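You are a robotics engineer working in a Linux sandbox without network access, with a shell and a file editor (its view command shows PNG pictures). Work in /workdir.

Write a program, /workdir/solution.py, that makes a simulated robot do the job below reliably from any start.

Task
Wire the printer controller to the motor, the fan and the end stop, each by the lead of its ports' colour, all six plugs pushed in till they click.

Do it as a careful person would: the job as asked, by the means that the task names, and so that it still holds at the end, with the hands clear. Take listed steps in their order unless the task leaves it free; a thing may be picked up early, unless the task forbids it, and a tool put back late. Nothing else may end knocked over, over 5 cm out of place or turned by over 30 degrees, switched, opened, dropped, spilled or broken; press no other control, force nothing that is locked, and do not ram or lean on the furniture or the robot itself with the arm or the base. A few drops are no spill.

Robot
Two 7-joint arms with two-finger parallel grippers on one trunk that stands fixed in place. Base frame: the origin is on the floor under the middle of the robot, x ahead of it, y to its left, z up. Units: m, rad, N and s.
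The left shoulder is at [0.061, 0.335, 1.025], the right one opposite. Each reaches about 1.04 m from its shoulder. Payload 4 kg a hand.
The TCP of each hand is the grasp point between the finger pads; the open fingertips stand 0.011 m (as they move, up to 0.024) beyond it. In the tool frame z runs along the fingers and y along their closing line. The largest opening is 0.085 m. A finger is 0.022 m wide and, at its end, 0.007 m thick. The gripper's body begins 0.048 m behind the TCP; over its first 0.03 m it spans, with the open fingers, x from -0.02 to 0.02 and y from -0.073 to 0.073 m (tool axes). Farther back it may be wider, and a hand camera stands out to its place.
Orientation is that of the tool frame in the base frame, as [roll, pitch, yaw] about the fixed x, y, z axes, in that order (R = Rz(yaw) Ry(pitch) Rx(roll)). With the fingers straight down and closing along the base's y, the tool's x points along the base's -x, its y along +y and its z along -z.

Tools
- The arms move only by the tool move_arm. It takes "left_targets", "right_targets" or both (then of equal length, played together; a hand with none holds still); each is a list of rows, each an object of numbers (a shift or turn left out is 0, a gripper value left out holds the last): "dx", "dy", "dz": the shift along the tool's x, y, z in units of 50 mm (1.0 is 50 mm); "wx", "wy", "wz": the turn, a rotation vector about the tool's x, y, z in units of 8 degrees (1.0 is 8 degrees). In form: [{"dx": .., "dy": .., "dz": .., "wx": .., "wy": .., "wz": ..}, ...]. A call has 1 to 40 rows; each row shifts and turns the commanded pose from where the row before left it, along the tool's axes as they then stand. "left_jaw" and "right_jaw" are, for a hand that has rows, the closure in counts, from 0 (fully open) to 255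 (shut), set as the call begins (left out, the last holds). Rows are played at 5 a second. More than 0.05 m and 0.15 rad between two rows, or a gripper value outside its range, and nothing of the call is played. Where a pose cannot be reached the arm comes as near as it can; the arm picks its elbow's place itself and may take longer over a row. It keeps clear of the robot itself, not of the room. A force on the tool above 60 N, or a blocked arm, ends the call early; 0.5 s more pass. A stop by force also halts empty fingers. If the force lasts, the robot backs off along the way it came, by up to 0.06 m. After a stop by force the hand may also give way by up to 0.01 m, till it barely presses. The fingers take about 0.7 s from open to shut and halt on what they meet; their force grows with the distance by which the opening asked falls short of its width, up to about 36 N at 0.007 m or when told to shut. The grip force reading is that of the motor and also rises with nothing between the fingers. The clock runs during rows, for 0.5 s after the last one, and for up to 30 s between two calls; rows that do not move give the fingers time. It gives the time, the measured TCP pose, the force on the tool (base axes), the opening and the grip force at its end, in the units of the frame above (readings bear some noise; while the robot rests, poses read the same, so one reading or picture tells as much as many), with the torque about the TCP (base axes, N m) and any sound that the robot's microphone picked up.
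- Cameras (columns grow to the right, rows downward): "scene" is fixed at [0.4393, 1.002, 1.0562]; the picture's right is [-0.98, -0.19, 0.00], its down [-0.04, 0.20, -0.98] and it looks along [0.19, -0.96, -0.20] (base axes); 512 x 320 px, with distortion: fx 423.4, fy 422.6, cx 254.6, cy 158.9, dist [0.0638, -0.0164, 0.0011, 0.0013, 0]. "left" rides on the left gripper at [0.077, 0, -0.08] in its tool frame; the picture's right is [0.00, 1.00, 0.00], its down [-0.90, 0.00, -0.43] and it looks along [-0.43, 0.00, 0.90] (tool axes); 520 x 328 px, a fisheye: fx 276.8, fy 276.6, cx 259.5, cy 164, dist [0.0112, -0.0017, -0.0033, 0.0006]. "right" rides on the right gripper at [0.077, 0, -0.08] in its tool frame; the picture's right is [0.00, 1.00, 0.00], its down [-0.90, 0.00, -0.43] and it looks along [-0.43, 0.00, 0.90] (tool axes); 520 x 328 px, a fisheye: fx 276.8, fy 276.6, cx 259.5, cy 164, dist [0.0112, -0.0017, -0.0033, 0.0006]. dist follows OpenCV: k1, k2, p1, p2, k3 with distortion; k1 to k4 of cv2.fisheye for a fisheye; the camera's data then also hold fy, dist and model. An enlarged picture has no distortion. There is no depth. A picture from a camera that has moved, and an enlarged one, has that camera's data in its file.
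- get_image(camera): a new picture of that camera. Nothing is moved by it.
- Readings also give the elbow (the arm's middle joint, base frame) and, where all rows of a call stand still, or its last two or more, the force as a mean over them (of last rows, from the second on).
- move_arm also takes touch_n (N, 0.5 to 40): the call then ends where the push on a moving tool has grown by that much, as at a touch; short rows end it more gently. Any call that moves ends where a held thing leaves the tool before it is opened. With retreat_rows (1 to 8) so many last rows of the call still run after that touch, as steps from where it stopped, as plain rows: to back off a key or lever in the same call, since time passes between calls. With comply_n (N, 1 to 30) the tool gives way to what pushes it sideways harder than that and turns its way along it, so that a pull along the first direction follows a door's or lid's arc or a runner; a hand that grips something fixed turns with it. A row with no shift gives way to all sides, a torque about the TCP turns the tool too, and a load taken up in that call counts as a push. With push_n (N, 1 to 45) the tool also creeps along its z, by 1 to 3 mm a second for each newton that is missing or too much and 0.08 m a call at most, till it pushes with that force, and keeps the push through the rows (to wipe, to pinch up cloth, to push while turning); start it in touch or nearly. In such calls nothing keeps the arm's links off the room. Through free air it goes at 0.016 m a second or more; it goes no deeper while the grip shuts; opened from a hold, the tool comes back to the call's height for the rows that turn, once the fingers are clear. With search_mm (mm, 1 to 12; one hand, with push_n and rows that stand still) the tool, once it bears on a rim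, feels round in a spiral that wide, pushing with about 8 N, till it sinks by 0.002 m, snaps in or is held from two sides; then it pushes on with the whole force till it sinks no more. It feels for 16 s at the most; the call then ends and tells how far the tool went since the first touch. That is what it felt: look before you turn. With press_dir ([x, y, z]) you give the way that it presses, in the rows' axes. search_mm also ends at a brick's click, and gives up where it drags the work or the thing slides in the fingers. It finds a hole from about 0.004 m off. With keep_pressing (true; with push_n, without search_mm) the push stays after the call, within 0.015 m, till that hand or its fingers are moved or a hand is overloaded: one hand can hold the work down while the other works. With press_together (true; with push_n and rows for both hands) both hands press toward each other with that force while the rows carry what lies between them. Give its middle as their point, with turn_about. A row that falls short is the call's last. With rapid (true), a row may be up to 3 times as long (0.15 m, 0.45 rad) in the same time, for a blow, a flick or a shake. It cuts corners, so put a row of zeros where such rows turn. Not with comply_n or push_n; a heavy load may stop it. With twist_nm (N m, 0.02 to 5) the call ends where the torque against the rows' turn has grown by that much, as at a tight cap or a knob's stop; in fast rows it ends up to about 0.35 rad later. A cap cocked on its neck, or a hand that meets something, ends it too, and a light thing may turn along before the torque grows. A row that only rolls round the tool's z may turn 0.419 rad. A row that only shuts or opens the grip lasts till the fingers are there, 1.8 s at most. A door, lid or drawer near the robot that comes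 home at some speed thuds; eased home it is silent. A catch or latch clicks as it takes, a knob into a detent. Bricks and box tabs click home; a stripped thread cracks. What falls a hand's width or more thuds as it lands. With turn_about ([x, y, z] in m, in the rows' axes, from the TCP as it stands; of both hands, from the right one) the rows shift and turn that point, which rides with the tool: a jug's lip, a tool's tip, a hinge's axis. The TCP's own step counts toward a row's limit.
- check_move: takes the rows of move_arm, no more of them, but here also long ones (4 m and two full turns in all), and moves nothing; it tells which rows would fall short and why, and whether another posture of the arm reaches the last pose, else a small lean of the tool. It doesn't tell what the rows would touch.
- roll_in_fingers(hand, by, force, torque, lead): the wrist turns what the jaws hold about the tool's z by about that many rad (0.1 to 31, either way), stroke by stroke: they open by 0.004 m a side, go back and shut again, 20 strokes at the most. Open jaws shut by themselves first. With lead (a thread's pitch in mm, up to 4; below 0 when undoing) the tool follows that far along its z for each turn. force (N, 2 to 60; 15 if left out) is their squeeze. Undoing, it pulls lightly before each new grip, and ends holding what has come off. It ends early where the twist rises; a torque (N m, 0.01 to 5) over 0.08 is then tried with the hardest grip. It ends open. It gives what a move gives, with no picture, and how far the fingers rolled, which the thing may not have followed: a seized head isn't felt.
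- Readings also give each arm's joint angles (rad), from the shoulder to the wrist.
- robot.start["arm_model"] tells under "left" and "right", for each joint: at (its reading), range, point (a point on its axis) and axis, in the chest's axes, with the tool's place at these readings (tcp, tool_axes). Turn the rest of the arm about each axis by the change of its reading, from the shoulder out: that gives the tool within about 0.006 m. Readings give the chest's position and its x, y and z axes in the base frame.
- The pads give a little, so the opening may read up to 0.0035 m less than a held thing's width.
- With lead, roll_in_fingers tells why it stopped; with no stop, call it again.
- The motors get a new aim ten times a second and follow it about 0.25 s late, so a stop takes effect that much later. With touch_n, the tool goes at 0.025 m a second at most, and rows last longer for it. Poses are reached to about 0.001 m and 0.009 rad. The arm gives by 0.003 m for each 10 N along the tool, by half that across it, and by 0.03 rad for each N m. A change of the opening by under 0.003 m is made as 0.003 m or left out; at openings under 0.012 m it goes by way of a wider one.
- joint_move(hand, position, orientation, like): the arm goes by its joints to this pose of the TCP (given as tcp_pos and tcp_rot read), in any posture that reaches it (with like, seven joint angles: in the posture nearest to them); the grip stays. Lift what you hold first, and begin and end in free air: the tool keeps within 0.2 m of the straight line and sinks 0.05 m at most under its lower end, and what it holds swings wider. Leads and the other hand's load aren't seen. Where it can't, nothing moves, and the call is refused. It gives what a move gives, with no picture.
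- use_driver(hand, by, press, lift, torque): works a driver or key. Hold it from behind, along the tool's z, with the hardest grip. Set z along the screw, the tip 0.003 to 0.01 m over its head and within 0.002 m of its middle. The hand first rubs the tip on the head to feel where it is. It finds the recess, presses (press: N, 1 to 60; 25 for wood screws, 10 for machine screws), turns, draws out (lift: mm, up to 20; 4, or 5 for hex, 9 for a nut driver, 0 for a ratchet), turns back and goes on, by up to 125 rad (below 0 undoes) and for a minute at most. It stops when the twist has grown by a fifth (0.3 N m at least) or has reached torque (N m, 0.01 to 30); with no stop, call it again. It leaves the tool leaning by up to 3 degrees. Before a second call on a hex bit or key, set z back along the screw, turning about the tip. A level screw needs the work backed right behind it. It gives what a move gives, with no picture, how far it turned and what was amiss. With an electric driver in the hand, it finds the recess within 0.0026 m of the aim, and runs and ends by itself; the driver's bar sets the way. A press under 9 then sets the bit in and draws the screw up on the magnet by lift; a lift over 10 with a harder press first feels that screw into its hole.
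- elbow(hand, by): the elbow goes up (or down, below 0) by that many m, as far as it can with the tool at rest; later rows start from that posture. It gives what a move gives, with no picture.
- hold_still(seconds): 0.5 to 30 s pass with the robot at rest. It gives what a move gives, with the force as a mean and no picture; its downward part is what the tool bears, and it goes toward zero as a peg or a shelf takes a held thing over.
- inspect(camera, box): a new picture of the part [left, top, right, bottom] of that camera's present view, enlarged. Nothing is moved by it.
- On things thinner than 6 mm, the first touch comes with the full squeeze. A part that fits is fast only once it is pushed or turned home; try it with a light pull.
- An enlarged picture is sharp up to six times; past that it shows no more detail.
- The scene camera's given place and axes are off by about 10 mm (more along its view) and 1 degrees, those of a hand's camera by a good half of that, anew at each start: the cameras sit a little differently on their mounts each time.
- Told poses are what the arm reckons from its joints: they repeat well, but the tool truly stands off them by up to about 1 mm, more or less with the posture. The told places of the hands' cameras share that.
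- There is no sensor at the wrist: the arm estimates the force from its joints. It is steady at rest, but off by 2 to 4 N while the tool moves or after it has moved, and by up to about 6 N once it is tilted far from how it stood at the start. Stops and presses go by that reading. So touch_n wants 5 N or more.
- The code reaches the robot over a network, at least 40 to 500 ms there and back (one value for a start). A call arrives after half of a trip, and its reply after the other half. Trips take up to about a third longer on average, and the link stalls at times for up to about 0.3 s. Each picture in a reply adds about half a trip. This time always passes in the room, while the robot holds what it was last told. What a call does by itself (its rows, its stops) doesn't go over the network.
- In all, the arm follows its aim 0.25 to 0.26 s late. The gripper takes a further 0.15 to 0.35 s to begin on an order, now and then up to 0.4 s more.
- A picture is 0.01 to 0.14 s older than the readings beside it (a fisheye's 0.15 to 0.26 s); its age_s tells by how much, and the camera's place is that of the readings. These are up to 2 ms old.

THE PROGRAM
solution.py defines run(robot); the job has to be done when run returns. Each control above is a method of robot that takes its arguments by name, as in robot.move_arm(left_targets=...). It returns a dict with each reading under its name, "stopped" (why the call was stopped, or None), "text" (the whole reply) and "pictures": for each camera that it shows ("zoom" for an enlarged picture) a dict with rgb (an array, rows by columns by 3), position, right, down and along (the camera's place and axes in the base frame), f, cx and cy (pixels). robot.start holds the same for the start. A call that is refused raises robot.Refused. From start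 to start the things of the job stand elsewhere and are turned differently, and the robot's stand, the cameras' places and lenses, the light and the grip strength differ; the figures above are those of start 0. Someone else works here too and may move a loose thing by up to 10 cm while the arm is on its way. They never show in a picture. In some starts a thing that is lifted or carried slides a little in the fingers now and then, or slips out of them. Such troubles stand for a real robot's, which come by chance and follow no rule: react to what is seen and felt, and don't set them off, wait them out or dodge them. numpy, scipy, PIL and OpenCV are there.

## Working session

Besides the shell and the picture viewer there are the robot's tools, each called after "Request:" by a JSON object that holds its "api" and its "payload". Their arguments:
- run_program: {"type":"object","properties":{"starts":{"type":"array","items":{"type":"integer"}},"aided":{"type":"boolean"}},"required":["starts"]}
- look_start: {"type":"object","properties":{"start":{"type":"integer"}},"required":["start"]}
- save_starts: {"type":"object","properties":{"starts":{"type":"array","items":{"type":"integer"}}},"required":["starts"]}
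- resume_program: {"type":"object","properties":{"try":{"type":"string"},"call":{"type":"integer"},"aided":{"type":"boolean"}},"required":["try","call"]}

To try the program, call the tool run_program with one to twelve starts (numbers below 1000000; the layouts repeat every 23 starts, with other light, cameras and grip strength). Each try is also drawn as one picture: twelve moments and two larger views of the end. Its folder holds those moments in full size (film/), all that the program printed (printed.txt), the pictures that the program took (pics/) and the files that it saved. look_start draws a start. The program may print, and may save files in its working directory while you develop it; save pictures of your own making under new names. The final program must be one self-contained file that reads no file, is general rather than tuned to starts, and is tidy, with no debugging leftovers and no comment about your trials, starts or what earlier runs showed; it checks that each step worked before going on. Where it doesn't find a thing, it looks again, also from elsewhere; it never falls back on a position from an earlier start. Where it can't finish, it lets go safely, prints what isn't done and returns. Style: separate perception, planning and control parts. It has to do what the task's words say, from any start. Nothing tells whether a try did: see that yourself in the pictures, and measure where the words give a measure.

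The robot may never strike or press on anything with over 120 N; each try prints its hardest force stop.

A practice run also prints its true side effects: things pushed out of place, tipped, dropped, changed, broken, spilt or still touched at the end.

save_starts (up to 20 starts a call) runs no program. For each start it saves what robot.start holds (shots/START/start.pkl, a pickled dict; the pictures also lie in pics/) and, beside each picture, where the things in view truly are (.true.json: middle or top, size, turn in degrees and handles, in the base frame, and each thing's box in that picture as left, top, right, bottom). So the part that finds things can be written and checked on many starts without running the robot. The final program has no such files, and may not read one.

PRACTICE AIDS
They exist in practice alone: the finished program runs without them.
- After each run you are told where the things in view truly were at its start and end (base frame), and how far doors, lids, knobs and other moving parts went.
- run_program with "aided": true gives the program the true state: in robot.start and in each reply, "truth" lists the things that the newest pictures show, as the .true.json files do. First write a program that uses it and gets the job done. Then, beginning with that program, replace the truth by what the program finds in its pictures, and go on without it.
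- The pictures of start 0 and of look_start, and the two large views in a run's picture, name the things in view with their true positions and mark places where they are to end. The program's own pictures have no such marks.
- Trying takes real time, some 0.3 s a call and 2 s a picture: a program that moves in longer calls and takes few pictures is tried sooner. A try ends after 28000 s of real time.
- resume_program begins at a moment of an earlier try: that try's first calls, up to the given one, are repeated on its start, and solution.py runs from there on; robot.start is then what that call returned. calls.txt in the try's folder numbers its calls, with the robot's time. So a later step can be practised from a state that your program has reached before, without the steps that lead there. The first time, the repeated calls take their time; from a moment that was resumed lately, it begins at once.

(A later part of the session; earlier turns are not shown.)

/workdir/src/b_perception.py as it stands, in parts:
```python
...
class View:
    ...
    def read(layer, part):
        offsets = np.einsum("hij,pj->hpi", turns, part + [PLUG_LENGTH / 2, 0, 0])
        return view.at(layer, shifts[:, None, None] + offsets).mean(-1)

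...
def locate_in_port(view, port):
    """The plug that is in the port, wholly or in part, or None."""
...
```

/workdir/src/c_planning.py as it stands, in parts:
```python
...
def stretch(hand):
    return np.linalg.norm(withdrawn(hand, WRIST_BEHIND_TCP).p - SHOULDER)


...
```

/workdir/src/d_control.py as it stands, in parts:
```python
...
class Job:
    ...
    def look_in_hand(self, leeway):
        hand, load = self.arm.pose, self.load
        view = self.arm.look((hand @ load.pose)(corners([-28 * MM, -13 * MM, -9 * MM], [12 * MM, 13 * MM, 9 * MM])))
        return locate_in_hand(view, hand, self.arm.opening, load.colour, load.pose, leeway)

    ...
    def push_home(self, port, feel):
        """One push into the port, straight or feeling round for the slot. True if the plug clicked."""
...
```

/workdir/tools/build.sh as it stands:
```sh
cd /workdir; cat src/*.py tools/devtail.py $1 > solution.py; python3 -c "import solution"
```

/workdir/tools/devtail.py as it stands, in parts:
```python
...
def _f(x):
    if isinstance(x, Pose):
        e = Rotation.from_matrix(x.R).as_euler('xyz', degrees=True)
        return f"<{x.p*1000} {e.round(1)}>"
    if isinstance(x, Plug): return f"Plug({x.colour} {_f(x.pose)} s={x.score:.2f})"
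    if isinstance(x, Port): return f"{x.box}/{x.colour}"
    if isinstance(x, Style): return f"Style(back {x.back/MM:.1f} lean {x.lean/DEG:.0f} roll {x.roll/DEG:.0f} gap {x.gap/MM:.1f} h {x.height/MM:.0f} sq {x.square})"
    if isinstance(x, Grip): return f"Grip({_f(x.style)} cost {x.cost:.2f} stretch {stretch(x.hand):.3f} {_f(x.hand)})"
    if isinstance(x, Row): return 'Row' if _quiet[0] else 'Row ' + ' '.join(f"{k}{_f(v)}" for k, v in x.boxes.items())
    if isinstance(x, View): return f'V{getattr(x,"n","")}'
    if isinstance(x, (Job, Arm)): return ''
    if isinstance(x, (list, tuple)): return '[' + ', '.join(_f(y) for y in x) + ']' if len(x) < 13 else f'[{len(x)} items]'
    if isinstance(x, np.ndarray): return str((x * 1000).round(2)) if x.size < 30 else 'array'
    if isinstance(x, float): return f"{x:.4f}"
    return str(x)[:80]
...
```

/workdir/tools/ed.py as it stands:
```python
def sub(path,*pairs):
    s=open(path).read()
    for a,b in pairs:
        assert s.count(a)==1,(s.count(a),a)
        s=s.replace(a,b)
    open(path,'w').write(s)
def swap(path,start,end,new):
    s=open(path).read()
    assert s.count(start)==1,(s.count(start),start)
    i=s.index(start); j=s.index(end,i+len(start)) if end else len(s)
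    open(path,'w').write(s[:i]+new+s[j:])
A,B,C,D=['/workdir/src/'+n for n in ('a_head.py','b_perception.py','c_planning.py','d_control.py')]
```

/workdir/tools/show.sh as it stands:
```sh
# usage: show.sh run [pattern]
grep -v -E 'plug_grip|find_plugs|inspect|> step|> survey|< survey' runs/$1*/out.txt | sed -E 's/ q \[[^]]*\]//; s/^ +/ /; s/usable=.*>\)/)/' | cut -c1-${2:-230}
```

Request:
{"api": "run_program", "payload": {"starts": [9,1]}}

```text
start 9: the program ran to its end; ended at 74 s after 39 calls; force stops 0; side effects: none; picture: runs/013_start9/film.png
truly, at the start (base frame, m): blue lead middle [0.474, 0.043, 0.743]; blue plug middle [0.399, 0.119, 0.745], turned 17.0 degrees; blue plug middle [0.495, 0.148, 0.745], turned 17.0 degrees; red lead middle [0.551, 0.131, 0.743]; red plug middle [0.51, 0.237, 0.745], turned -15.0 degrees; red plug middle [0.606, 0.212, 0.745], turned -15.0 degrees; yellow lead middle [0.769, 0.09, 0.743]; yellow plug middle [0.744, 0.197, 0.745], turned -17.0 degrees; yellow plug middle [0.849, 0.165, 0.745], turned -17.0 degrees
truly, at the end (base frame, m): blue lead middle [0.474, 0.043, 0.743]; blue plug middle [0.399, 0.119, 0.745], turned 17.0 degrees; blue plug middle [0.495, 0.148, 0.745], turned 17.0 degrees; red lead middle [0.551, 0.131, 0.743]; red plug middle [0.51, 0.237, 0.745], turned -15.0 degrees; red plug middle [0.606, 0.212, 0.745], turned -15.0 degrees; yellow lead middle [0.769, 0.09, 0.743]; yellow plug middle [0.744, 0.197, 0.745], turned -17.0 degrees; yellow plug middle [0.849, 0.165, 0.745], turned -17.0 degrees; purple stepper driver middle [0.95, 0.198, 0.751], turned -9.0 degrees; red stepper driver middle [0.95, 0.138, 0.751], turned -4.0 degrees; purple stepper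 driver middle [1.005, 0.198, 0.751], turned 6.0 degrees; purple stepper driver middle [1.005, 0.138, 0.751], turned 12.0 degrees; two way terminal block middle [1.1, 0.058, 0.75], turned 8.0 degrees; leaflet middle [1.16, 0.372, 0.873], turned 0.0 degrees; four way terminal block middle [1.16, 0.058, 0.75], turned -6.0 degrees
n _f
    if isinstance(x, Grip): return f"Grip({_f(x.style)} cost {x.cost:.2f} stretch {stretch(x.hand):.3f} {_f(x.hand)})"
                                           ~~^^^^^^^^^
  File "solution.py", line 1509, in _f
    if isinstance(x, Style): return f"Style(back {x.back/MM:.1f} lean {x.lean/DEG:.0f} roll {x.roll/DEG:.0f} gap {x.gap/MM:.1f} h {x.height/MM:.0f} sq {x.square})"
                                                                                                                                                        ^^^^^^^^
AttributeError: 'Style' object has no attribute 'square'

start 1: the program ran to its end; ended at 87 s after 39 calls; force stops 0; side effects: none; picture: runs/013_start1/film.png
truly, at the start (base frame, m): blue lead middle [0.558, 0.13, 0.744]; blue plug middle [0.507, 0.225, 0.745], turned 1.0 degrees; blue plug middle [0.607, 0.225, 0.746], turned 1.0 degrees; red lead middle [0.609, 0.199, 0.743]; red plug middle [0.544, 0.283, 0.745], turned 10.0 degrees; red plug middle [0.642, 0.3, 0.745], turned 10.0 degrees; yellow lead middle [0.834, 0.221, 0.743]; yellow plug middle [0.748, 0.29, 0.745], turned 21.0 degrees; yellow plug middle [0.851, 0.329, 0.745], turned 21.0 degrees
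truly, at the end (base frame, m): blue lead middle [0.558, 0.13, 0.744]; blue plug middle [0.507, 0.225, 0.745], turned 1.0 degrees; blue plug middle [0.607, 0.225, 0.746], turned 1.0 degrees; red lead middle [0.609, 0.199, 0.743]; red plug middle [0.544, 0.283, 0.745], turned 10.0 degrees; red plug middle [0.642, 0.3, 0.745], turned 10.0 degrees; yellow lead middle [0.834, 0.221, 0.743]; yellow plug middle [0.748, 0.29, 0.745], turned 21.0 degrees; yellow plug middle [0.851, 0.329, 0.745], turned 21.0 degrees; purple stepper driver middle [0.95, 0.298, 0.751], turned -9.0 degrees; red stepper driver middle [0.95, 0.238, 0.751], turned -4.0 degrees; purple stepper driver middle [1.005, 0.298, 0.751], turned 6.0 degrees; purple stepper driver middle [1.005, 0.238, 0.751], turned 12.0 degrees; leaflet middle [1.16, 0.471, 0.873], turned 0.0 degrees; two way terminal block middle [1.1, 0.158, 0.75], turned 8.0 degrees; four way terminal block middle [1.16, 0.158, 0.75], turned -6.0 degrees
n _f
    if isinstance(x, Grip): return f"Grip({_f(x.style)} cost {x.cost:.2f} stretch {stretch(x.hand):.3f} {_f(x.hand)})"
                                           ~~^^^^^^^^^
  File "solution.py", line 1509, in _f
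    if isinstance(x, Style): return f"Style(back {x.back/MM:.1f} lean {x.lean/DEG:.0f} roll {x.roll/DEG:.0f} gap {x.gap/MM:.1f} h {x.height/MM:.0f} sq {x.square})"
                                                                                                                                                        ^^^^^^^^
AttributeError: 'Style' object has no attribute 'square'
```

```bash
cd /workdir && sed -i 's/ sq {x.square}//' tools/devtail.py && python3 - <<'EOF'
exec(open('tools/ed.py').read())
sub('/workdir/tools/devtail.py',("    if isinstance(x, (Job, Arm)): return ''","    if isinstance(x, (Job, Arm, Surroundings)): return ''"))
EOF
sh tools/build.sh; cat > tools/brief.sh <<'EOF'
# usage: brief.sh run  -- one line per decision
grep -E '> pick|! |> transfer|> tug|tug_shift|free_spot|heard|REFUSED|< look_in_hand.*s=0\.[0-6]|> push_home.*True|locate_in_port.*s=0|Error' runs/$1*/out.txt | grep -v -E '! (wire|pick|insert|transfer|lay_down|tug) .*(came down|hand was stopped|slip|not seen|slid)' | sed -E 's/ q \[[^]]*\]//; s/^ +//; s/Plug\(/(/g; s/ +/ /g; s/Grip\(Style//; s/74[56]\.[0-9]+ ?\] \[ ?-?0\. -?0\.//g; s/stopped in row.*/STOP/; s/\) stretch.*//; s/(stretch [0-9.]+).*/\1/; s/move [0-9]+ \{.touch_n.: ([0-9]+)\}/T\1/' | cut -c1-${2:-170}
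tail -1 runs/$1*/printed.txt
EOF
```

```text
(no output)
```

Request:
{"api": "run_program", "payload": {"starts": [9,1]}}

```text
start 9: the program ran to its end; ended at 578 s after 283 calls; force stops 0; side effects: none; picture: runs/014_start9/film.png
truly, at the start (base frame, m): blue lead middle [0.474, 0.043, 0.743]; blue plug middle [0.399, 0.119, 0.745], turned 17.0 degrees; blue plug middle [0.495, 0.148, 0.745], turned 17.0 degrees; red lead middle [0.551, 0.131, 0.743]; red plug middle [0.51, 0.237, 0.745], turned -15.0 degrees; red plug middle [0.606, 0.212, 0.745], turned -15.0 degrees; yellow lead middle [0.769, 0.09, 0.743]; yellow plug middle [0.744, 0.197, 0.745], turned -17.0 degrees; yellow plug middle [0.849, 0.165, 0.745], turned -17.0 degrees
truly, at the end (base frame, m): blue lead middle [0.514, 0.145, 0.756]; blue plug middle [0.46, 0.236, 0.774], turned 0.0 degrees; blue plug middle [0.57, 0.236, 0.773], turned 0.0 degrees; red lead middle [0.703, 0.147, 0.758]; red plug middle [0.62, 0.236, 0.774], turned 0.0 degrees; red plug middle [0.76, 0.235, 0.774], turned -1.0 degrees; yellow lead middle [0.655, 0.133, 0.744]; yellow plug middle [0.719, 0.186, 0.746], turned -73.0 degrees; yellow plug middle [0.677, 0.215, 0.746], turned 6.0 degrees; red stepper driver middle [0.95, 0.138, 0.751], turned -4.0 degrees
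Setback: the plug did not come out of the controller's yellow port.
Setback: the hand was stopped on its way.
Setback: the hand was stopped on its way.
Setback: the hand was stopped on its way.
Setback: the hand was stopped on its way.
Setback: the hand was stopped on its way.
Setback: the hand was stopped on its way.
Setback: the hand was stopped on its way.
Setback: the hand was stopped on its way.
Not done: the controller's yellow port, the end stop's yellow port.

start 1: the program ran to its end; ended at 676 s after 286 calls; force stops 0; side effects: none; picture: runs/014_start1/film.png
truly, at the start (base frame, m): blue lead middle [0.558, 0.13, 0.744]; blue plug middle [0.507, 0.225, 0.745], turned 1.0 degrees; blue plug middle [0.607, 0.225, 0.746], turned 1.0 degrees; red lead middle [0.609, 0.199, 0.743]; red plug middle [0.544, 0.283, 0.745], turned 10.0 degrees; red plug middle [0.642, 0.3, 0.745], turned 10.0 degrees; yellow lead middle [0.834, 0.221, 0.743]; yellow plug middle [0.748, 0.29, 0.745], turned 21.0 degrees; yellow plug middle [0.851, 0.329, 0.745], turned 21.0 degrees
truly, at the end (base frame, m): blue lead middle [0.513, 0.218, 0.752]; blue plug middle [0.46, 0.336, 0.774], turned 0.0 degrees; blue plug middle [0.643, 0.25, 0.747], turned -55.0 degrees; red lead middle [0.636, 0.229, 0.749]; red plug middle [0.62, 0.336, 0.774], turned 0.0 degrees; red plug middle [0.643, 0.3, 0.745], turned 25.0 degrees; yellow lead middle [0.853, 0.258, 0.76]; yellow plug middle [0.835, 0.336, 0.774], turned 0.0 degrees; yellow plug middle [0.765, 0.253, 0.75], turned 111.0 degrees; red stepper driver middle [0.95, 0.238, 0.751], turned -4.0 degrees
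Setback: the plug did not come out of the controller's yellow port.
Setback: the hand was stopped on its way.
Setback: the hand was stopped on its way.
Setback: the hand was stopped on its way.
Setback: the hand was stopped on its way.
Setback: the hand was stopped on its way.
Setback: the hand was stopped on its way.
Setback: the hand was stopped on its way.
Setback: the hand was stopped on its way.
Setback: the hand was stopped on its way.
Not done: the controller's blue port, the controller's yellow port, the fan's red port.
```

```bash
cd /workdir && sh tools/show.sh 014_start9 260 | awk '/next_plug/{f=1} f{print}' | grep -v locate_in_port | head -60
```

```text
 = next_plug() -> [Plug(yellow <[852.3  174.53 746.33] [ 0.  0. 75.]> s=1.00), controller/yellow] 0.2s
 > look_closely( Plug(yellow <[852.3  174.53 746.33] [ 0.  0. 75.]> s=1.00) )
 #34 t69 move 10 {'left_jaw': 0} <[819.8 191.3 884.3] [-165.    -2.3 -104.8]> F [1.7, -0.1, -1.6] o 85.1
 #36 t72 move 8 {'left_jaw': 0} <[778.7 208.8 861.5] [-144.9   -4.2 -108. ]> F [0.7, -0.5, -0.4] o 85.1
 #38 t74 move 8 {'left_jaw': 0} <[820.6 194.7 882.4] [-164.9   -3.7 -106.1]> F [0.8, -0.5, -0.6] o 85.1
 = locate_loose() -> Plug(yellow <[852.08 175.49 746.33] [-0.  -0.  73.1]> s=0.95) 0.2s
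 < look_closely Plug(yellow <[852.08 175.49 746.33] [-0.  -0.  73.1]> s=0.95)
 = direct_grip() -> Grip(Style(back 16.5 lean 0 roll -17 gap 2.5 h 0) cost 2.22 stretch 0.709 <[840.54 161.76 769.36] [-163.     0.  -106.9]>) 0.1s
 > pick( Plug(yellow <[852.08 175.49 746.33] [-0.  -0.  73.1]> s=0.95) Grip(Style(back 16.5 lean 0 roll -17 gap 2.5 h 0) cost 2.22 stretch 0.709 <[840.54 161.76 769.36] [-163.     0.  -106.9]>) )
 > lower_onto( Grip(Style(back 16.5 lean 0 roll -17 gap 2.5 h 0) cost 2.22 stretch 0.709 <[840.54 161.76 769.36] [-163.     0.  -106.9]>) )
 #40 t77 move 6 {'left_jaw': 185} <[828.9 165.4 807.7] [-163.    -0.2 -107. ]> F [2.1, -0.7, 0.0] o 23.1
 #41 t80 move 10 {'touch_n': 8} <[835.9 163.  786.5] [-162.9    0.3 -107. ]> F [1.3, 0.0, -0.5] o 23.1
 #42 t81 move 4 {'touch_n': 8} <[837.2 162.5 780.5] [-163.    -0.2 -107. ]> F [0.8, 0.3, -0.5] o 23.1
 #43 t83 move 6 {'touch_n': 6} <[840.7 162.5 772. ] [-163.    -0.2 -107. ]> F [0.2, -0.1, -0.3] o 23.1
 #44 t85 move 4 {'touch_n': 6} <[841.2 160.8 768. ] [-162.9    0.2 -107. ]> F [-0.1, -0.6, 2.7] o 23.1
 #45 t87 move 6 {'left_jaw': 255} <[840.1 161.4 767.9] [-163.4    0.3 -107. ]> F [0.4, -0.5, 2.9] o 16.7
 > lift( )
 #46 t90 move 5 {'touch_n': 12} <[826.2 153.6 808.9] [-162.9    0.3 -106.9]> F [2.3, -1.3, -1.8] o 16.5
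 > insert( controller/yellow )
 #47 t100 move 11 {'touch_n': 10} <[669.8 174.5 796.9] [179.9   0.5 -90. ]> F [1.2, -0.8, 0.3] o 16.5
 > check_hold( controller/yellow )
 > look_in_hand( [3, 1, 3, 8, 8, 0.3000] )
 < look_in_hand Plug(yellow <[-18.36   0.97  23.73] [-168.4   -0.1 -179.8]> s=0.95)
 > push_home( controller/yellow feel=False)
 #49 t102 move 5 {'touch_n': 12} <[666.6 203.5 798. ] [-168.3    0.1  -90. ]> F [1.0, 0.8, -0.7] o 16.5
 #50 t104 move 4 {'touch_n': 8} <[665.8 209.5 797.9] [-168.3    0.1  -90. ]> F [0.7, 0.9, -1.2] o 16.5
 #51 t105 move 4 {'touch_n': 8} <[666.5 214.6 797.4] [-168.5   -0.3  -89.9]> F [0.9, 0.4, -0.8] o 16.5
 #52 t106 move 4 {'touch_n': 8} <[666.3 218.7 798.2] [-168.3    0.2  -90. ]> F [1.2, 0.3, -0.7] o 16.5
 #53 t111 move 21 {'touch_n': 21} <[665.5 226.3 798.7] [-168.5   -0.8  -90.7]> F [1.0, -14.8, 1.3] o 16.1
 #54 t116 move 19 {'touch_n': 30} <[665.4 233.4 800.2] [-168.6   -2.2  -91.4]> F [1.1, -29.3, 2.0] o 16.1
 #55 t118 move 9  <[665.7 233.1 799.8] [-168.5   -0.9  -90.5]> F [0.8, -15.4, 3.5] o 16.1
 < push_home False
 > draw_out( controller/yellow )
 #56 t123 move 21 {'touch_n': 40} <[666.4 217.7 797.3] [-168.5    0.3  -89.5]> F [1.1, 0.4, -1.7] o 16.1
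 ! draw_out Setback("the plug did not come out of the controller's yellow port")
 ! insert Setback("the plug did not come out of the controller's yellow port")
 > recover( )
 > let_go( )
 #57 t125 move 6 {'left_jaw': 176} <[666.4 217.7 797.2] [-168.5    0.3  -89.6]> F [1.2, 0.3, -1.5] o 26.8
 #58 t127 move 7  <[658.3 217.2 836.3] [-168.5    0.3  -89.6]> F [0.5, -0.7, -0.9] o 26.8
 > check_ports( [controller/yellow, end stop/yellow] )
 #59 t130 move 7 {'left_jaw': 0} <[670.7 245.6 906.6] [-179.7   -0.2  -90. ]> F [2.5, 0.5, -0.7] o 84.7
 #61 t132 move 9 {'left_jaw': 0} <[808.1 247.9 904. ] [-168.2   -1.4  -90.3]> F [1.4, 0.4, -1.1] o 85.1
 #63 t135 move 11 {'left_jaw': 0} <[ 726.5  124.4 1016.4] [-171.5   -2.6  -90.1]> F [1.0, -0.2, -1.4] o 85.1
 #65 t138 move 11 {'left_jaw': 0} <[ 528.2  113.7 1018. ] [179.9   0.1 -90.2]> F [1.2, 0.3, 0.4] o 85.1
 = next_plug() -> [Plug(yellow <[730.33 189.42 746.33] [ 0.  0. 20.]> s=1.00), controller/yellow] 0.2s
 > look_closely( Plug(yellow <[730.33 189.42 746.33] [ 0.  0. 20.]> s=1.00) )
 #67 t143 move 16 {'left_jaw': 0} <[713.3 130.7 877.7] [ 160.8   17.7 -155.2]> F [0.4, -0.7, -1.3] o 85.1
 #69 t146 move 15 {'left_jaw': 0} <[701.3 282.7 894.9] [-146.3   -3.1 -163.1]> F [0.3, 1.6, 0.3] o 85.1 the left wrist leant on something, up to 19 N stops so far: 1 stopped in row 14 (left hand): the arm was blocked (hand on something outside); the commanded 
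 ! look_closely Setback('the hand was stopped on its way')
 > recover( )
 > let_go( )
 #70 t148 move 6 {'left_jaw': 0} <[701.5 283.4 894.7] [-146.4   -3.1 -163. ]> F [0.3, 1.6, 0.2] o 85.1 stops so far: 1
 #71 t149 move 6  <[695.7 280.5 907.4] [-146.1   -3.9 -163.9]> F [1.4, 0.6, -0.4] o 85.1 the left wrist leant on something, up to 34 N stops so far: 2 stopped in row 4 (left hand): the arm was blocked; the commanded pose is now the measured one
 > check_ports( [controller/yellow, end stop/yellow] )
 #72 t153 move 18 {'left_jaw': 0} <[671.1 245.9 905.3] [179.8   0.  -90.3]> F [0.8, -0.1, -1.1] o 85.1 the left wrist leant on something, up to 9 N stops so far: 2
 #74 t156 move 9 {'left_jaw': 0} <[808.2 247.6 904.7] [-167.8   -1.6  -90. ]> F [0.5, 0.6, -0.6] o 85.1 stops so far: 2
 #76 t159 move 11 {'left_jaw': 0} <[ 726.5  125.4 1016.4] [-171.2   -2.3  -90.3]> F [0.3, 0.7, 0.0] o 84.7 stops so far: 2
 #78 t162 move 11 {'left_jaw': 0} <[ 528.2  113.4 1019.2] [179.6   0.  -90.2]> F [0.9, 0.2, -0.1] o 85.1 stops so far: 2
 = next_plug() -> [Plug(yellow <[729.12 187.01 746.33] [ 0.  0. 15.]> s=1.00), controller/yellow] 0.2s
```

```bash
cd /workdir && ls && wc -l src/*.py && cat src/a_head.py
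```

```text
e.py
pics
runs
shots
solution.py
src
start0
tools
view
  184 src/a_head.py
  508 src/b_perception.py
  343 src/c_planning.py
  455 src/d_control.py
 1490 total
"""Wires a printer controller to its motor, its fan and its end stop.

The left hand does the work. Its camera finds the row of boxes, calibrates
itself on the coloured port patches and locates each plug, first on the bench
and again between the fingers. Each plug is pushed in until it is heard to
click. A port that is too far off for an upright hand gets its plug by way of
the controller's port of the same colour, which holds the plug while the hand
takes it again at a slant.

Frames: a plug's origin is the middle of its body's front face, with x along
the nose and z up. A port's frame is that of a plug seated in it.
"""
import itertools
import re
from dataclasses import dataclass
from functools import cached_property, lru_cache

import cv2
import numpy as np
from scipy.ndimage import gaussian_filter1d, map_coordinates
from scipy.optimize import least_squares
from scipy.spatial.transform import Rotation

MM = 0.001
DEG = np.pi / 180
UP = np.array([0.0, 0.0, 1.0])

# The leads.
COLOURS = ("blue", "red", "yellow")
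PLUG_WIDTH = {"blue": 18.2 * MM, "red": 13 * MM, "yellow": 15.6 * MM}
PLUG_LENGTH, PLUG_HEIGHT, PLUG_ROUNDING = 22 * MM, 11 * MM, 0.65 * MM
RIM_GLOSS = 0.15 * MM  # the colour ends this far inside a body's outline
NOSE_LENGTH, NOSE_INSET = 6.35 * MM, 3 * MM
BOOT_RADIUS, CABLE_WIDTH = 3.3 * MM, 4 * MM
SLACK_SPAN = 0.28  # over this distance a lead still has its slack

# The boxes. A block is (from, to) along the x, y and z of a box's middle port.
DEVICE = {"blue": "motor", "red": "fan", "yellow": "end stop"}
PATCH_SIZE = (32.1 * MM, 22.1 * MM)
PORT_PITCH, PORT_HEIGHT = 50 * MM, 33.9 * MM
BLOCKS = {
    "controller": [((0, -78, -35), (70, 78, 28))],
    "motor": [((0, -27, -35), (52, 27, 27)), ((3, -22, 27), (49, 22, 68)), ((17, -9, 68), (35, 9, 90))],
    "fan": [((0, -27, -35), (46, 27, 27)), ((12, -27, 27), (32, 27, 80))],
    "end stop": [((0, -25, -35), (46, 25, 29)), ((8, -17, 29), (36, 17, 48))],
}
TYPICAL_BENCH = 0.74  # only to aim the first look; the height is then measured

# The left arm.
SHOULDER = np.array([0.06, 0.33, 1.025])
WRIST_BEHIND_TCP, TIPS_BEYOND_TCP = 0.3095, 24 * MM
EASY_REACH, FULL_REACH = 0.715, 0.728  # from the shoulder to the wrist
FULL_OPENING, FINGER_WIDTH, FINGER_THICKNESS = 85.2 * MM, 22 * MM, 7.5 * MM


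# ---------------------------------------------------------------- geometry

class Pose:
    """A position p with axes R."""

    def __init__(self, p=(0, 0, 0), R=None):
        self.p = np.array(p, float)
        self.R = np.eye(3) if R is None else np.array(R, float)

    @classmethod
    def from_vector(cls, vector):
        return cls(vector[:3], turn(vector[3:6]))

    def vector(self):
        return np.r_[self.p, Rotation.from_matrix(self.R).as_rotvec()]

    def __matmul__(self, other):
        return Pose(self(other.p), self.R @ other.R)

    def __call__(self, points):
        return np.asarray(points) @ self.R.T + self.p

    def inverse(self):
        return Pose(-self.p @ self.R, self.R.T)

    def moved(self, shift):
        return Pose(self.p + shift, self.R)

    @property
    def heading(self):
        return np.arctan2(self.R[1, 0], self.R[0, 0])


def turn(rotation_vector):
    return Rotation.from_rotvec(rotation_vector).as_matrix()


def level(point, heading):
    return Pose(point, turn(heading * UP))


def unit(vectors):
    return vectors / np.maximum(np.linalg.norm(vectors, axis=-1, keepdims=True), 1e-12)


def wrapped(angle, middle=0.0):
    return (angle - middle + np.pi) % (2 * np.pi) - np.pi + middle


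def grid(*axes):
    """All combinations of the values along each axis, one to a row."""
    return np.stack(np.meshgrid(*axes, indexing="ij"), -1).reshape(-1, len(axes)).astype(float)


def corners(low, high):
    return grid(*zip(low, high))


def body_box(colour):
    half = PLUG_WIDTH[colour] / 2
    return np.array([-PLUG_LENGTH, -half, -PLUG_HEIGHT / 2]), np.array([0, half, PLUG_HEIGHT / 2])


def nose_box(colour):
    high = np.array([NOSE_LENGTH, PLUG_WIDTH[colour] / 2 - NOSE_INSET, PLUG_HEIGHT / 2 - NOSE_INSET])
    return high * [0, -1, -1], high


def tail_box(length):
    return (np.array([-PLUG_LENGTH - length, -BOOT_RADIUS, -BOOT_RADIUS]),
            np.array([-PLUG_LENGTH, BOOT_RADIUS, BOOT_RADIUS]))


@dataclass(eq=False)
class Port:
    box: str
    colour: str
    pose: Pose
    filled: bool = False

    def __str__(self):
        return f"the {self.box}'s {self.colour} port"


@dataclass(eq=False)
class Plug:
    colour: str
    pose: Pose
    score: float = 0.0
    views: tuple = ()  # the pictures in which it was found

    @property
    def middle(self):
        return self.pose([-PLUG_LENGTH / 2, 0, 0])


class Row:
    """The four boxes with their six ports, from the pose of each box's middle port."""

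    def __init__(self, boxes):
        self.boxes = boxes
        self.ports = [Port("controller", colour, boxes["controller"] @ Pose([0, (1 - k) * PORT_PITCH, 0]))
                      for k, colour in enumerate(COLOURS)]
        self.ports += [Port(DEVICE[colour], colour, boxes[DEVICE[colour]]) for colour in COLOURS]
        self.bench = np.mean([pose.p[2] for pose in boxes.values()]) - PORT_HEIGHT
        self.heading = boxes["controller"].heading
        ends = [port.pose.p for port in self.ports[3:] if port.colour != "red"]
        self.frame = level([*np.mean(ends, 0)[:2], self.bench], self.heading)

    def ports_of(self, colour):
        """The controller's port and the device's port of a colour."""
        return [port for port in self.ports if port.colour == colour]

    def blocks(self, without=None):
        """The boxes and the seated plugs, each as a pose with a low and a high corner."""
        blocks = [(pose, np.array(low) * MM, np.array(high) * MM)
                  for box, pose in self.boxes.items() for low, high in BLOCKS[box]]
        return blocks + [(port.pose, *box) for port in self.ports if port.filled and port is not without
                         for box in (body_box(port.colour), tail_box(25 * MM))]

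    def clearance(self, points, without=None):
        """The least distance from any of the points to a block."""
        gaps = []
        for pose, low, high in self.blocks(without):
            local = pose.inverse()(points)
            gaps.append(np.linalg.norm(local - np.clip(local, low, high), axis=-1).min())
        return min(gaps)
```

```bash
cd /workdir && cat src/c_planning.py
```

```text
# ---------------------------------------------------------------- planning

APPROACH = 40 * MM  # the last stretch to a grip runs along the fingers
STANDOFF = 20 * MM  # from a port to the front of a plug that is about to go in
UPRIGHT = Pose([-16.5 * MM, 0, 0])  # where the fingers' middle line crosses a plug that is to be pushed in
LEAN = 12 * DEG  # keeps the knuckles off the boxes


def hand_axes(heading=0.0, lean=0.0, roll=0.0):
    """Fingers down with the camera behind them. lean tips them toward the heading, roll to its left."""
    return turn(heading * UP) @ turn([roll, 0, 0]) @ turn([0, -lean, 0]) @ np.diag([-1.0, 1.0, -1.0])


def withdrawn(hand, distance):
    return hand @ Pose([0, 0, -distance])


def stretch(hand):
    return np.linalg.norm(withdrawn(hand, WRIST_BEHIND_TCP).p - SHOULDER)


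def within_reach(hand, pivot):
    """The hand, tilted about the pivot toward the shoulder as far as the arm's length calls for."""
    axis = unit(np.cross(UP, SHOULDER - pivot))
    for angle in np.arange(60) * DEG:
        tilted = Pose(pivot, turn(angle * axis)) @ hand.moved(-pivot)
        if stretch(tilted) < EASY_REACH:
            break
    return tilted


def viewing_pose(camera, target, heading, slant, distance, roll=0.0):
    """The hand's pose for a look at target along a ray that slants toward heading and rolls to its left."""
    axes = hand_axes(heading, slant - 15 * DEG, roll)
    eye = target - distance * hand_axes(heading, slant, roll)[:, 2]
    return within_reach(Pose(eye - axes @ camera.p, axes), target)


@lru_cache
def hand_surface(opening):
    """Points on the fingers, the gripper's body and the camera, in the tool frame."""
    pad, half = FINGER_WIDTH / 2 / MM, opening / 2 / MM
    behind_tips = [0, 34, 40, 50, 88, 102, 130, 200]
    deep = [pad, pad, 20, 20, 20, 38, 40, 45]
    wide = [half + 8, half + 8, half + 20, half + 32, max(half + 32, 65), max(half + 32, 65), 50, 45]
    side = np.linspace(-1, 1, 13)
    ring = np.vstack([grid(side, [-1, 1]), grid([-1, 1], side)])
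    levels = [np.c_[ring * [np.interp(d, behind_tips, deep), np.interp(d, behind_tips, wide)],
                    np.full(len(ring), TIPS_BEYOND_TCP / MM - d)] for d in range(0, 200, 6)]
    camera = grid(np.linspace(45, 105, 5), np.linspace(-25, 25, 5), np.linspace(-125, -68, 5))
    return np.vstack([*levels, camera]) * MM


def fingertips(opening):
    return grid([-FINGER_WIDTH / 2, FINGER_WIDTH / 2],
                np.array([-1, 1]) * (opening / 2 + FINGER_THICKNESS), [TIPS_BEYOND_TCP])


def room_for(row, hands, opening, without=None):
    """The least gap between the hand, at any of these poses, and the row."""
    surface = hand_surface(round(opening, 3))
    return row.clearance(np.vstack([hand(surface) for hand in hands]), without)


def between(start, end, step, angle=0.1):
    """Evenly spaced poses from start (left out) to end, no more than step or angle apart."""
    rotation = Rotation.from_matrix(start.R.T @ end.R).as_rotvec()
    count = int(max(np.linalg.norm(end.p - start.p) / step, np.linalg.norm(rotation) / angle)) + 1
    return [Pose(start.p + share * (end.p - start.p), start.R @ turn(share * rotation))
            for share in np.arange(1, count + 1) / count]


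def route(row, start, goal, opening):
    """Waypoints up, across and down to goal, on the lowest way that clears the row and the seated leads."""
    for height in row.bench + np.array([0.095, 0.125, 0.16, 0.2]):
        over = [hand.moved(max(height - hand.p[2], 0) * UP) for hand in (start, goal)]
        over = [within_reach(hand, hand([0, 0, TIPS_BEYOND_TCP])) for hand in over]
        if room_for(row, between(*over, 15 * MM), opening) > 10 * MM:
            break
    return [*over, goal]


# Grips.

@dataclass(frozen=True)
class Style:
    """A way to take hold of something on the bench, in that thing's frame."""
    back: float  # from the front of the plug to the fingers' middle line
    lean: float
    roll: float
    gap: float  # beside each pad before closing
    height: float  # of the fingertips over the bench; 0 is by touch
    cost: float


def styles(backs, leans, rolls):
    """Styles from millimetres and degrees, cheapest first. High ones pass over a cable that lies beside the plug."""
    found = []
    for back, lean, roll in itertools.product(backs, leans, rolls):
        for gap, height in ((2.5, 0),) if roll else itertools.product((5, 2.5), (1, 4.5)):
            cost = (0.06 * abs(back - 16.5) + 0.012 * abs(lean - 12) + 0.06 * abs(roll) + 0.1 * (5 - gap)
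                    + 0.1 * max(height - 1, 0))
            found.append(Style(back * MM, lean * DEG, roll * DEG, gap * MM, height * MM, cost))
    return sorted(found, key=lambda style: style.cost)


ROLLS = (0, 8, -8, 13, -13, 17, -17, 20, -20)
DIRECT_STYLES = styles((14, 16.5, 19, 22), (0, 6, 12, 18, 25), ROLLS)  # these may also serve to push a plug in
MOVING_STYLES = styles((-2, 4, 11, 18, 25), (-20, -10, 0, 12, 25, 35), ROLLS)
CABLE_STYLES = [Style(0, lean * DEG, 0, 5 * MM, 0, 0.02 * lean) for lean in (0, 12, 25)]


@dataclass
class Grip:
    style: Style
    hand: Pose
    opening: float  # before closing
    width: float  # the most that the opening can be once the fingers have closed
    cost: float


def count_near(pose, others, distance):
    return sum(np.linalg.norm(pose.p - other.p) < distance for other in others)


def place_grip(style, thing, width, height, bench):
    """The grip of a style on a thing, as deep as the bench allows; None if the pads would hardly reach its sides."""
    span = width * np.cos(style.roll) + height * abs(np.sin(style.roll))
    opening = span + 2 * style.gap
    hand = thing @ Pose([-style.back, 0, 0], hand_axes(0, style.lean, style.roll))
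    if hand.R[2, 2] > -0.7:
        return None
    too_low = bench + style.height - hand(fingertips(opening))[:, 2].min()
    hand = withdrawn(hand, max(too_low / -hand.R[2, 2], TIPS_BEYOND_TCP - 6 * MM))
    tips = thing.inverse()(hand(grid([0], [-span / 2, span / 2], [TIPS_BEYOND_TCP])))
    bite = height / 2 - tips[:, 2].max()
    if height > CABLE_WIDTH and bite < (0.5 * MM if style.roll else 3 * MM):
        return None
    return Grip(style, hand, opening, span, style.cost + 0.25 * max(6 - bite / MM, 0) * (height > CABLE_WIDTH))


def clutter(grip, around):
    """A cost for the leads that the fingers would land on, pinch or enclose."""
    along, rise = np.linspace(-1, 1, 9) * FINGER_WIDTH / 2, np.array([0.5, 2, 4, 6, 9, 13, 17, 21, 25, 29, 33]) * MM
    aside = np.linspace(grip.width / 2 + 1.8 * MM, grip.opening / 2 + FINGER_THICKNESS + 0.5 * MM, 6)
    beside = grid(along, np.r_[-aside, aside], TIPS_BEYOND_TCP - rise)
    above = grid(along, np.linspace(-1, 1, 7) * grip.width / 2, TIPS_BEYOND_TCP - rise[-4:])
    inner = np.where(abs(beside[:, 1]) < grip.opening / 2 + FINGER_THICKNESS / 2, 1.5, 0.5)
    return (40 * np.mean(around.occupied(grip.hand(beside)) * inner)
            + 5 * np.mean(around.occupied(grip.hand(above))))


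def is_clear(row, grip):
    way = [withdrawn(grip.hand, distance) for distance in (0, APPROACH / 2, APPROACH)]
    return max(map(stretch, way)) < FULL_REACH and room_for(row, way, grip.opening) > 3 * MM


def best_grip(grips, row, around, misses, suits=lambda grip: True, limit=7.0):
    """The cheapest grip that suits and for which there is room, or None. misses are hand poses at grips that failed."""
    best = None
    for grip in filter(None, grips):
        if grip.cost >= limit or stretch(grip.hand) > FULL_REACH:
            continue
        grip.cost += 1.5 * count_near(grip.hand, misses, 3 * MM) + 1.2 * count_near(grip.hand, misses, 14 * MM)
        grip.cost += clutter(grip, around) if around else 0
        if grip.cost < limit and is_clear(row, grip) and suits(grip):
            best, limit = grip, grip.cost
    return best


def direct_grip(row, plug, port, around, misses):
    """The best grip with which a loose plug can be taken and pushed into the port, or None."""
    grips = (place_grip(style, plug.pose, PLUG_WIDTH[plug.colour], PLUG_HEIGHT, row.bench) for style in DIRECT_STYLES)
    return best_grip(grips, row, around, misses, lambda grip: can_insert(row, port, squared(grip.hand.inverse() @ plug.pose)))


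def moving_grip(row, plug, around, misses):
    """The best grip with which a loose plug can be moved, across its width or its height, or None."""
    sides = [(plug.pose, PLUG_WIDTH[plug.colour], PLUG_HEIGHT),
             (right_way_up(plug.pose @ Pose(R=turn([np.pi / 2, 0, 0]))), PLUG_HEIGHT, PLUG_WIDTH[plug.colour])]
    grips = (place_grip(style, *side, row.bench) for style in MOVING_STYLES for side in sides)
    return best_grip(grips, row, around, misses)


def cable_grip(row, plug, view, misses):
    """The best grip on a plug's cable, as near to the plug as may be, or None."""
    grips = []
    for pose in find_cable(view, row, plug.colour):
        distance = np.linalg.norm(pose.p - plug.pose([-45 * MM, 0, 0]))
        for heading, style in itertools.product(pose.heading + np.array([0, np.pi]), CABLE_STYLES):
            if distance < 0.16 and abs(wrapped(heading - row.heading)) < 110 * DEG:
                grips.append(place_grip(style, level(pose.p, heading), CABLE_WIDTH + 4 * MM, 0, row.bench))
                grips[-1].cost += distance / 0.05
    return best_grip(grips, row, Surroundings([view], row, plug), misses, limit=12.0)


def can_insert(row, port, held, margin=0.0):
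    """Whether the hand can seat a plug that it holds at the pose held."""
    seated = port.pose @ held.inverse()
    waiting = port.pose @ Pose([-STANDOFF, 0, 0]) @ held.inverse()
    return (max(stretch(seated), stretch(waiting)) < EASY_REACH + margin
            and room_for(row, [seated], PLUG_WIDTH[port.colour], without=port) > 1.5 * MM - margin / 6)


def squared(held):
    """A plug's pose in the hand once the pads have centred it and laid its sides flat."""
    pitch = np.arctan2(held.R[2, 0], -held.R[0, 0])
    return Pose(held.p * [1, 0, 1], np.diag([-1.0, 1.0, -1.0]) @ turn([0, pitch, 0]))


def updated_hold(held, seen, eye):
    """A plug's pose in the hand after a new look. Unless it has slid, only the shift across the sight line is trusted."""
    change = (held.inverse() @ seen).vector()
    ray = unit(held.inverse()(eye))
    across = change[:3] - ray * (ray @ change[:3])
    if np.linalg.norm(across) > 1 * MM or abs(change[3:]).max() > 3 * DEG or np.linalg.norm(change[:3]) > 4 * MM:
        return seen
    return held @ Pose(across)


def grip_in_port(plug_pose, roll=0.0):
    """The hand's pose for taking hold of a plug that sticks in a port."""
    depth = 7 * MM if roll else 2 * MM
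    return withdrawn(plug_pose @ Pose(UPRIGHT.p, hand_axes(0, LEAN, roll)), TIPS_BEYOND_TCP - depth)


def roll_for(port):
    """The hand's roll at the port: none if an upright hand reaches it, else across the plug's diagonal."""
    toward_shoulder = -np.sign(port.pose.inverse()(SHOULDER)[1])
    for roll in toward_shoulder * np.array([0, 34, 42, 50]) * DEG:
        hand = grip_in_port(port.pose, roll)
        if max(stretch(hand), stretch(hand.moved(-STANDOFF * port.pose.R[:, 0]))) < EASY_REACH - 3 * MM:
            break
    return roll


def anchors_of(row, colour):
    """Where a lead's cable is held by a seated plug."""
    return [port.pose([-50 * MM, 0, 0]) for port in row.ports_of(colour) if port.filled]


def free_spot(row, plug, others, views, tried):
    """A level pose on the bench, near the plug's, where it would lie free and within reach, with its lead uncrossed.

    others are the other loose plugs; tried are spots where plugs have been laid before.
    """
    hand = withdrawn(Pose(UPRIGHT.p, hand_axes()), TIPS_BEYOND_TCP)
    area = grid(np.arange(-50, 12, 3) * MM, np.arange(-27, 28, 3) * MM, [0])
    obstacles = [other_leads(view, row, plug) for view in views]
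    anchors = anchors_of(row, plug.colour)
    mates = anchors + [other.middle for other in others if other.colour == plug.colour]
    across = row.frame.R[:, 1]
    empty = [port.pose.p for port in row.ports_of(plug.colour) if not port.filled]
    side = np.sign(((empty[0] if anchors else plug.middle) - mates[0]) @ across) if mates else 0
    spots = []
    for x, y, angle in grid(np.arange(-130, -30, 10) * MM, np.arange(-220, 221, 10) * MM, np.array([0, -20, 20]) * DEG):
        spot = row.frame @ level([x, y, PLUG_HEIGHT / 2], angle)
        distance, too_far = np.linalg.norm(spot.p - plug.pose.p), max(stretch(spot @ hand) - EASY_REACH, 0)
        if distance > 0.25 or too_far > 45 * MM:
            continue
        crowd = np.max([view.at(layer, spot(area)) * view.shows(spot(area))
                        for view, layer in zip(views, obstacles)], 0).mean()
        taut = sum(max(np.linalg.norm(spot([-50 * MM, 0, 0]) - anchor) - 0.7 * SLACK_SPAN, 0) for anchor in anchors)
        crossed = sum(max(50 * MM - side * (spot.p - mate) @ across, 0) for mate in mates[:1])
        spots.append((distance + too_far + 2 * crowd + 5 * taut + 5 * crossed + 0.03 * abs(angle)
                      + 0.1 * count_near(spot, tried, 20 * MM) + 0.1 * (distance < 25 * MM), spot))
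    return min(spots, key=lambda spot: spot[0], default=(0, plug.pose))[1]


def tug_shift(row, plug, grasp, spot):
    """How to move a grasp on a plug's cable so that the plug follows toward the spot and the lead stays slack."""
    wanted = spot.p - plug.pose.p
    wanted = unit(wanted) * np.clip(np.linalg.norm(wanted), 0.04, 0.1)
    span = SLACK_SPAN - np.linalg.norm(grasp - plug.pose.p)

    def cost(shift):
        taut = sum(max(np.linalg.norm(grasp + shift - anchor) - max(span, np.linalg.norm(grasp - anchor)), 0)
                   for anchor in anchors_of(row, plug.colour))
        push = max(shift @ plug.pose.R[:, 0], 0)
        return np.linalg.norm(shift - wanted) + 10 * taut + push + (np.linalg.norm(shift) < 0.03)

    return min(grid(*[np.arange(-100, 101, 10) * MM] * 2, [0]), key=cost)


# The order of work.

def mate_of(plug, plugs):
    return next((other for other in plugs if other.colour == plug.colour and other is not plug), None)


def port_for(row, plug, plugs):
    """The port to which a plug goes next, and whether that would cross its lead."""
    controller, device = row.ports_of(plug.colour)
    if controller.filled or device.filled:
        return (device if controller.filled else controller), False
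    mate = mate_of(plug, plugs)
    reference = mate.middle if mate else (controller.pose.p + device.pose.p) / 2
    on_device_side = (plug.middle - reference) @ (device.pose.p - controller.pose.p) > 0
    if roll_for(device):
        return controller, not on_device_side
    return (device if on_device_side else controller), False


def covered_by(row, port, plug, plugs):
    """How many loose plugs would lie under the raised stretch of cable once this plug is seated."""
    controller, device = row.ports_of(plug.colour)
    if roll_for(device) and not device.filled:
        port = device
    mate = mate_of(plug, plugs)
    first, second = port.pose, mate.pose if mate else (device if port is controller else controller).pose
    points = [first([-25 * MM, 0, 0]), first([-0.16, 0, 0]), second([-0.16, 0, 0]), second([-25 * MM, 0, 0])]
    share = np.linspace(0, 0.35, 20)[:, None]
    leg = sum(weight * share ** k * (1 - share) ** (3 - k) * points[k] for k, weight in enumerate((1, 3, 3, 1)))
    return sum(np.linalg.norm((leg - other.middle)[:, :2], axis=1).min() < 25 * MM
               for other in plugs if other.colour != plug.colour)


def next_plug(row, plugs, misses, attempts):
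    """The loose plug to take next, with its port. attempts counts the steps spent on each lead so far.

    The leads are completed in the order of COLOURS, but first ends go in when it suits: those for far ports early,
    and none over another loose plug if that can be helped. A plug that has to be moved first is seen to early,
    while its other end is free to follow.
    """
    def cost(plug):
        port, crossed = port_for(row, plug, plugs)
        controller, device = row.ports_of(plug.colour)
        begun = controller.filled or device.filled
        out_of_turn = begun and any(not port.filled for earlier in COLOURS[:COLOURS.index(plug.colour)]
                                    for port in row.ports_of(earlier))
        grip = direct_grip(row, plug, port, None, misses)
        if grip is None:
            effort = 3 if begun else -3
        else:
            effort = min(0.3 * clutter(grip, Surroundings(plug.views, row, plug)), 1)
            effort += covered_by(row, port, plug, plugs) + 6 * crossed
        far = 40 * max(stretch(grip_in_port(device.pose)) - 0.7, 0) * (not begun and bool(roll_for(device)))
        return effort - far + 20 * out_of_turn - 0.3 * begun + 2 * max(attempts[plug.colour] - 4, 0)

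    plug = min(plugs, key=cost)
    return plug, port_for(row, plug, plugs)[0]
```

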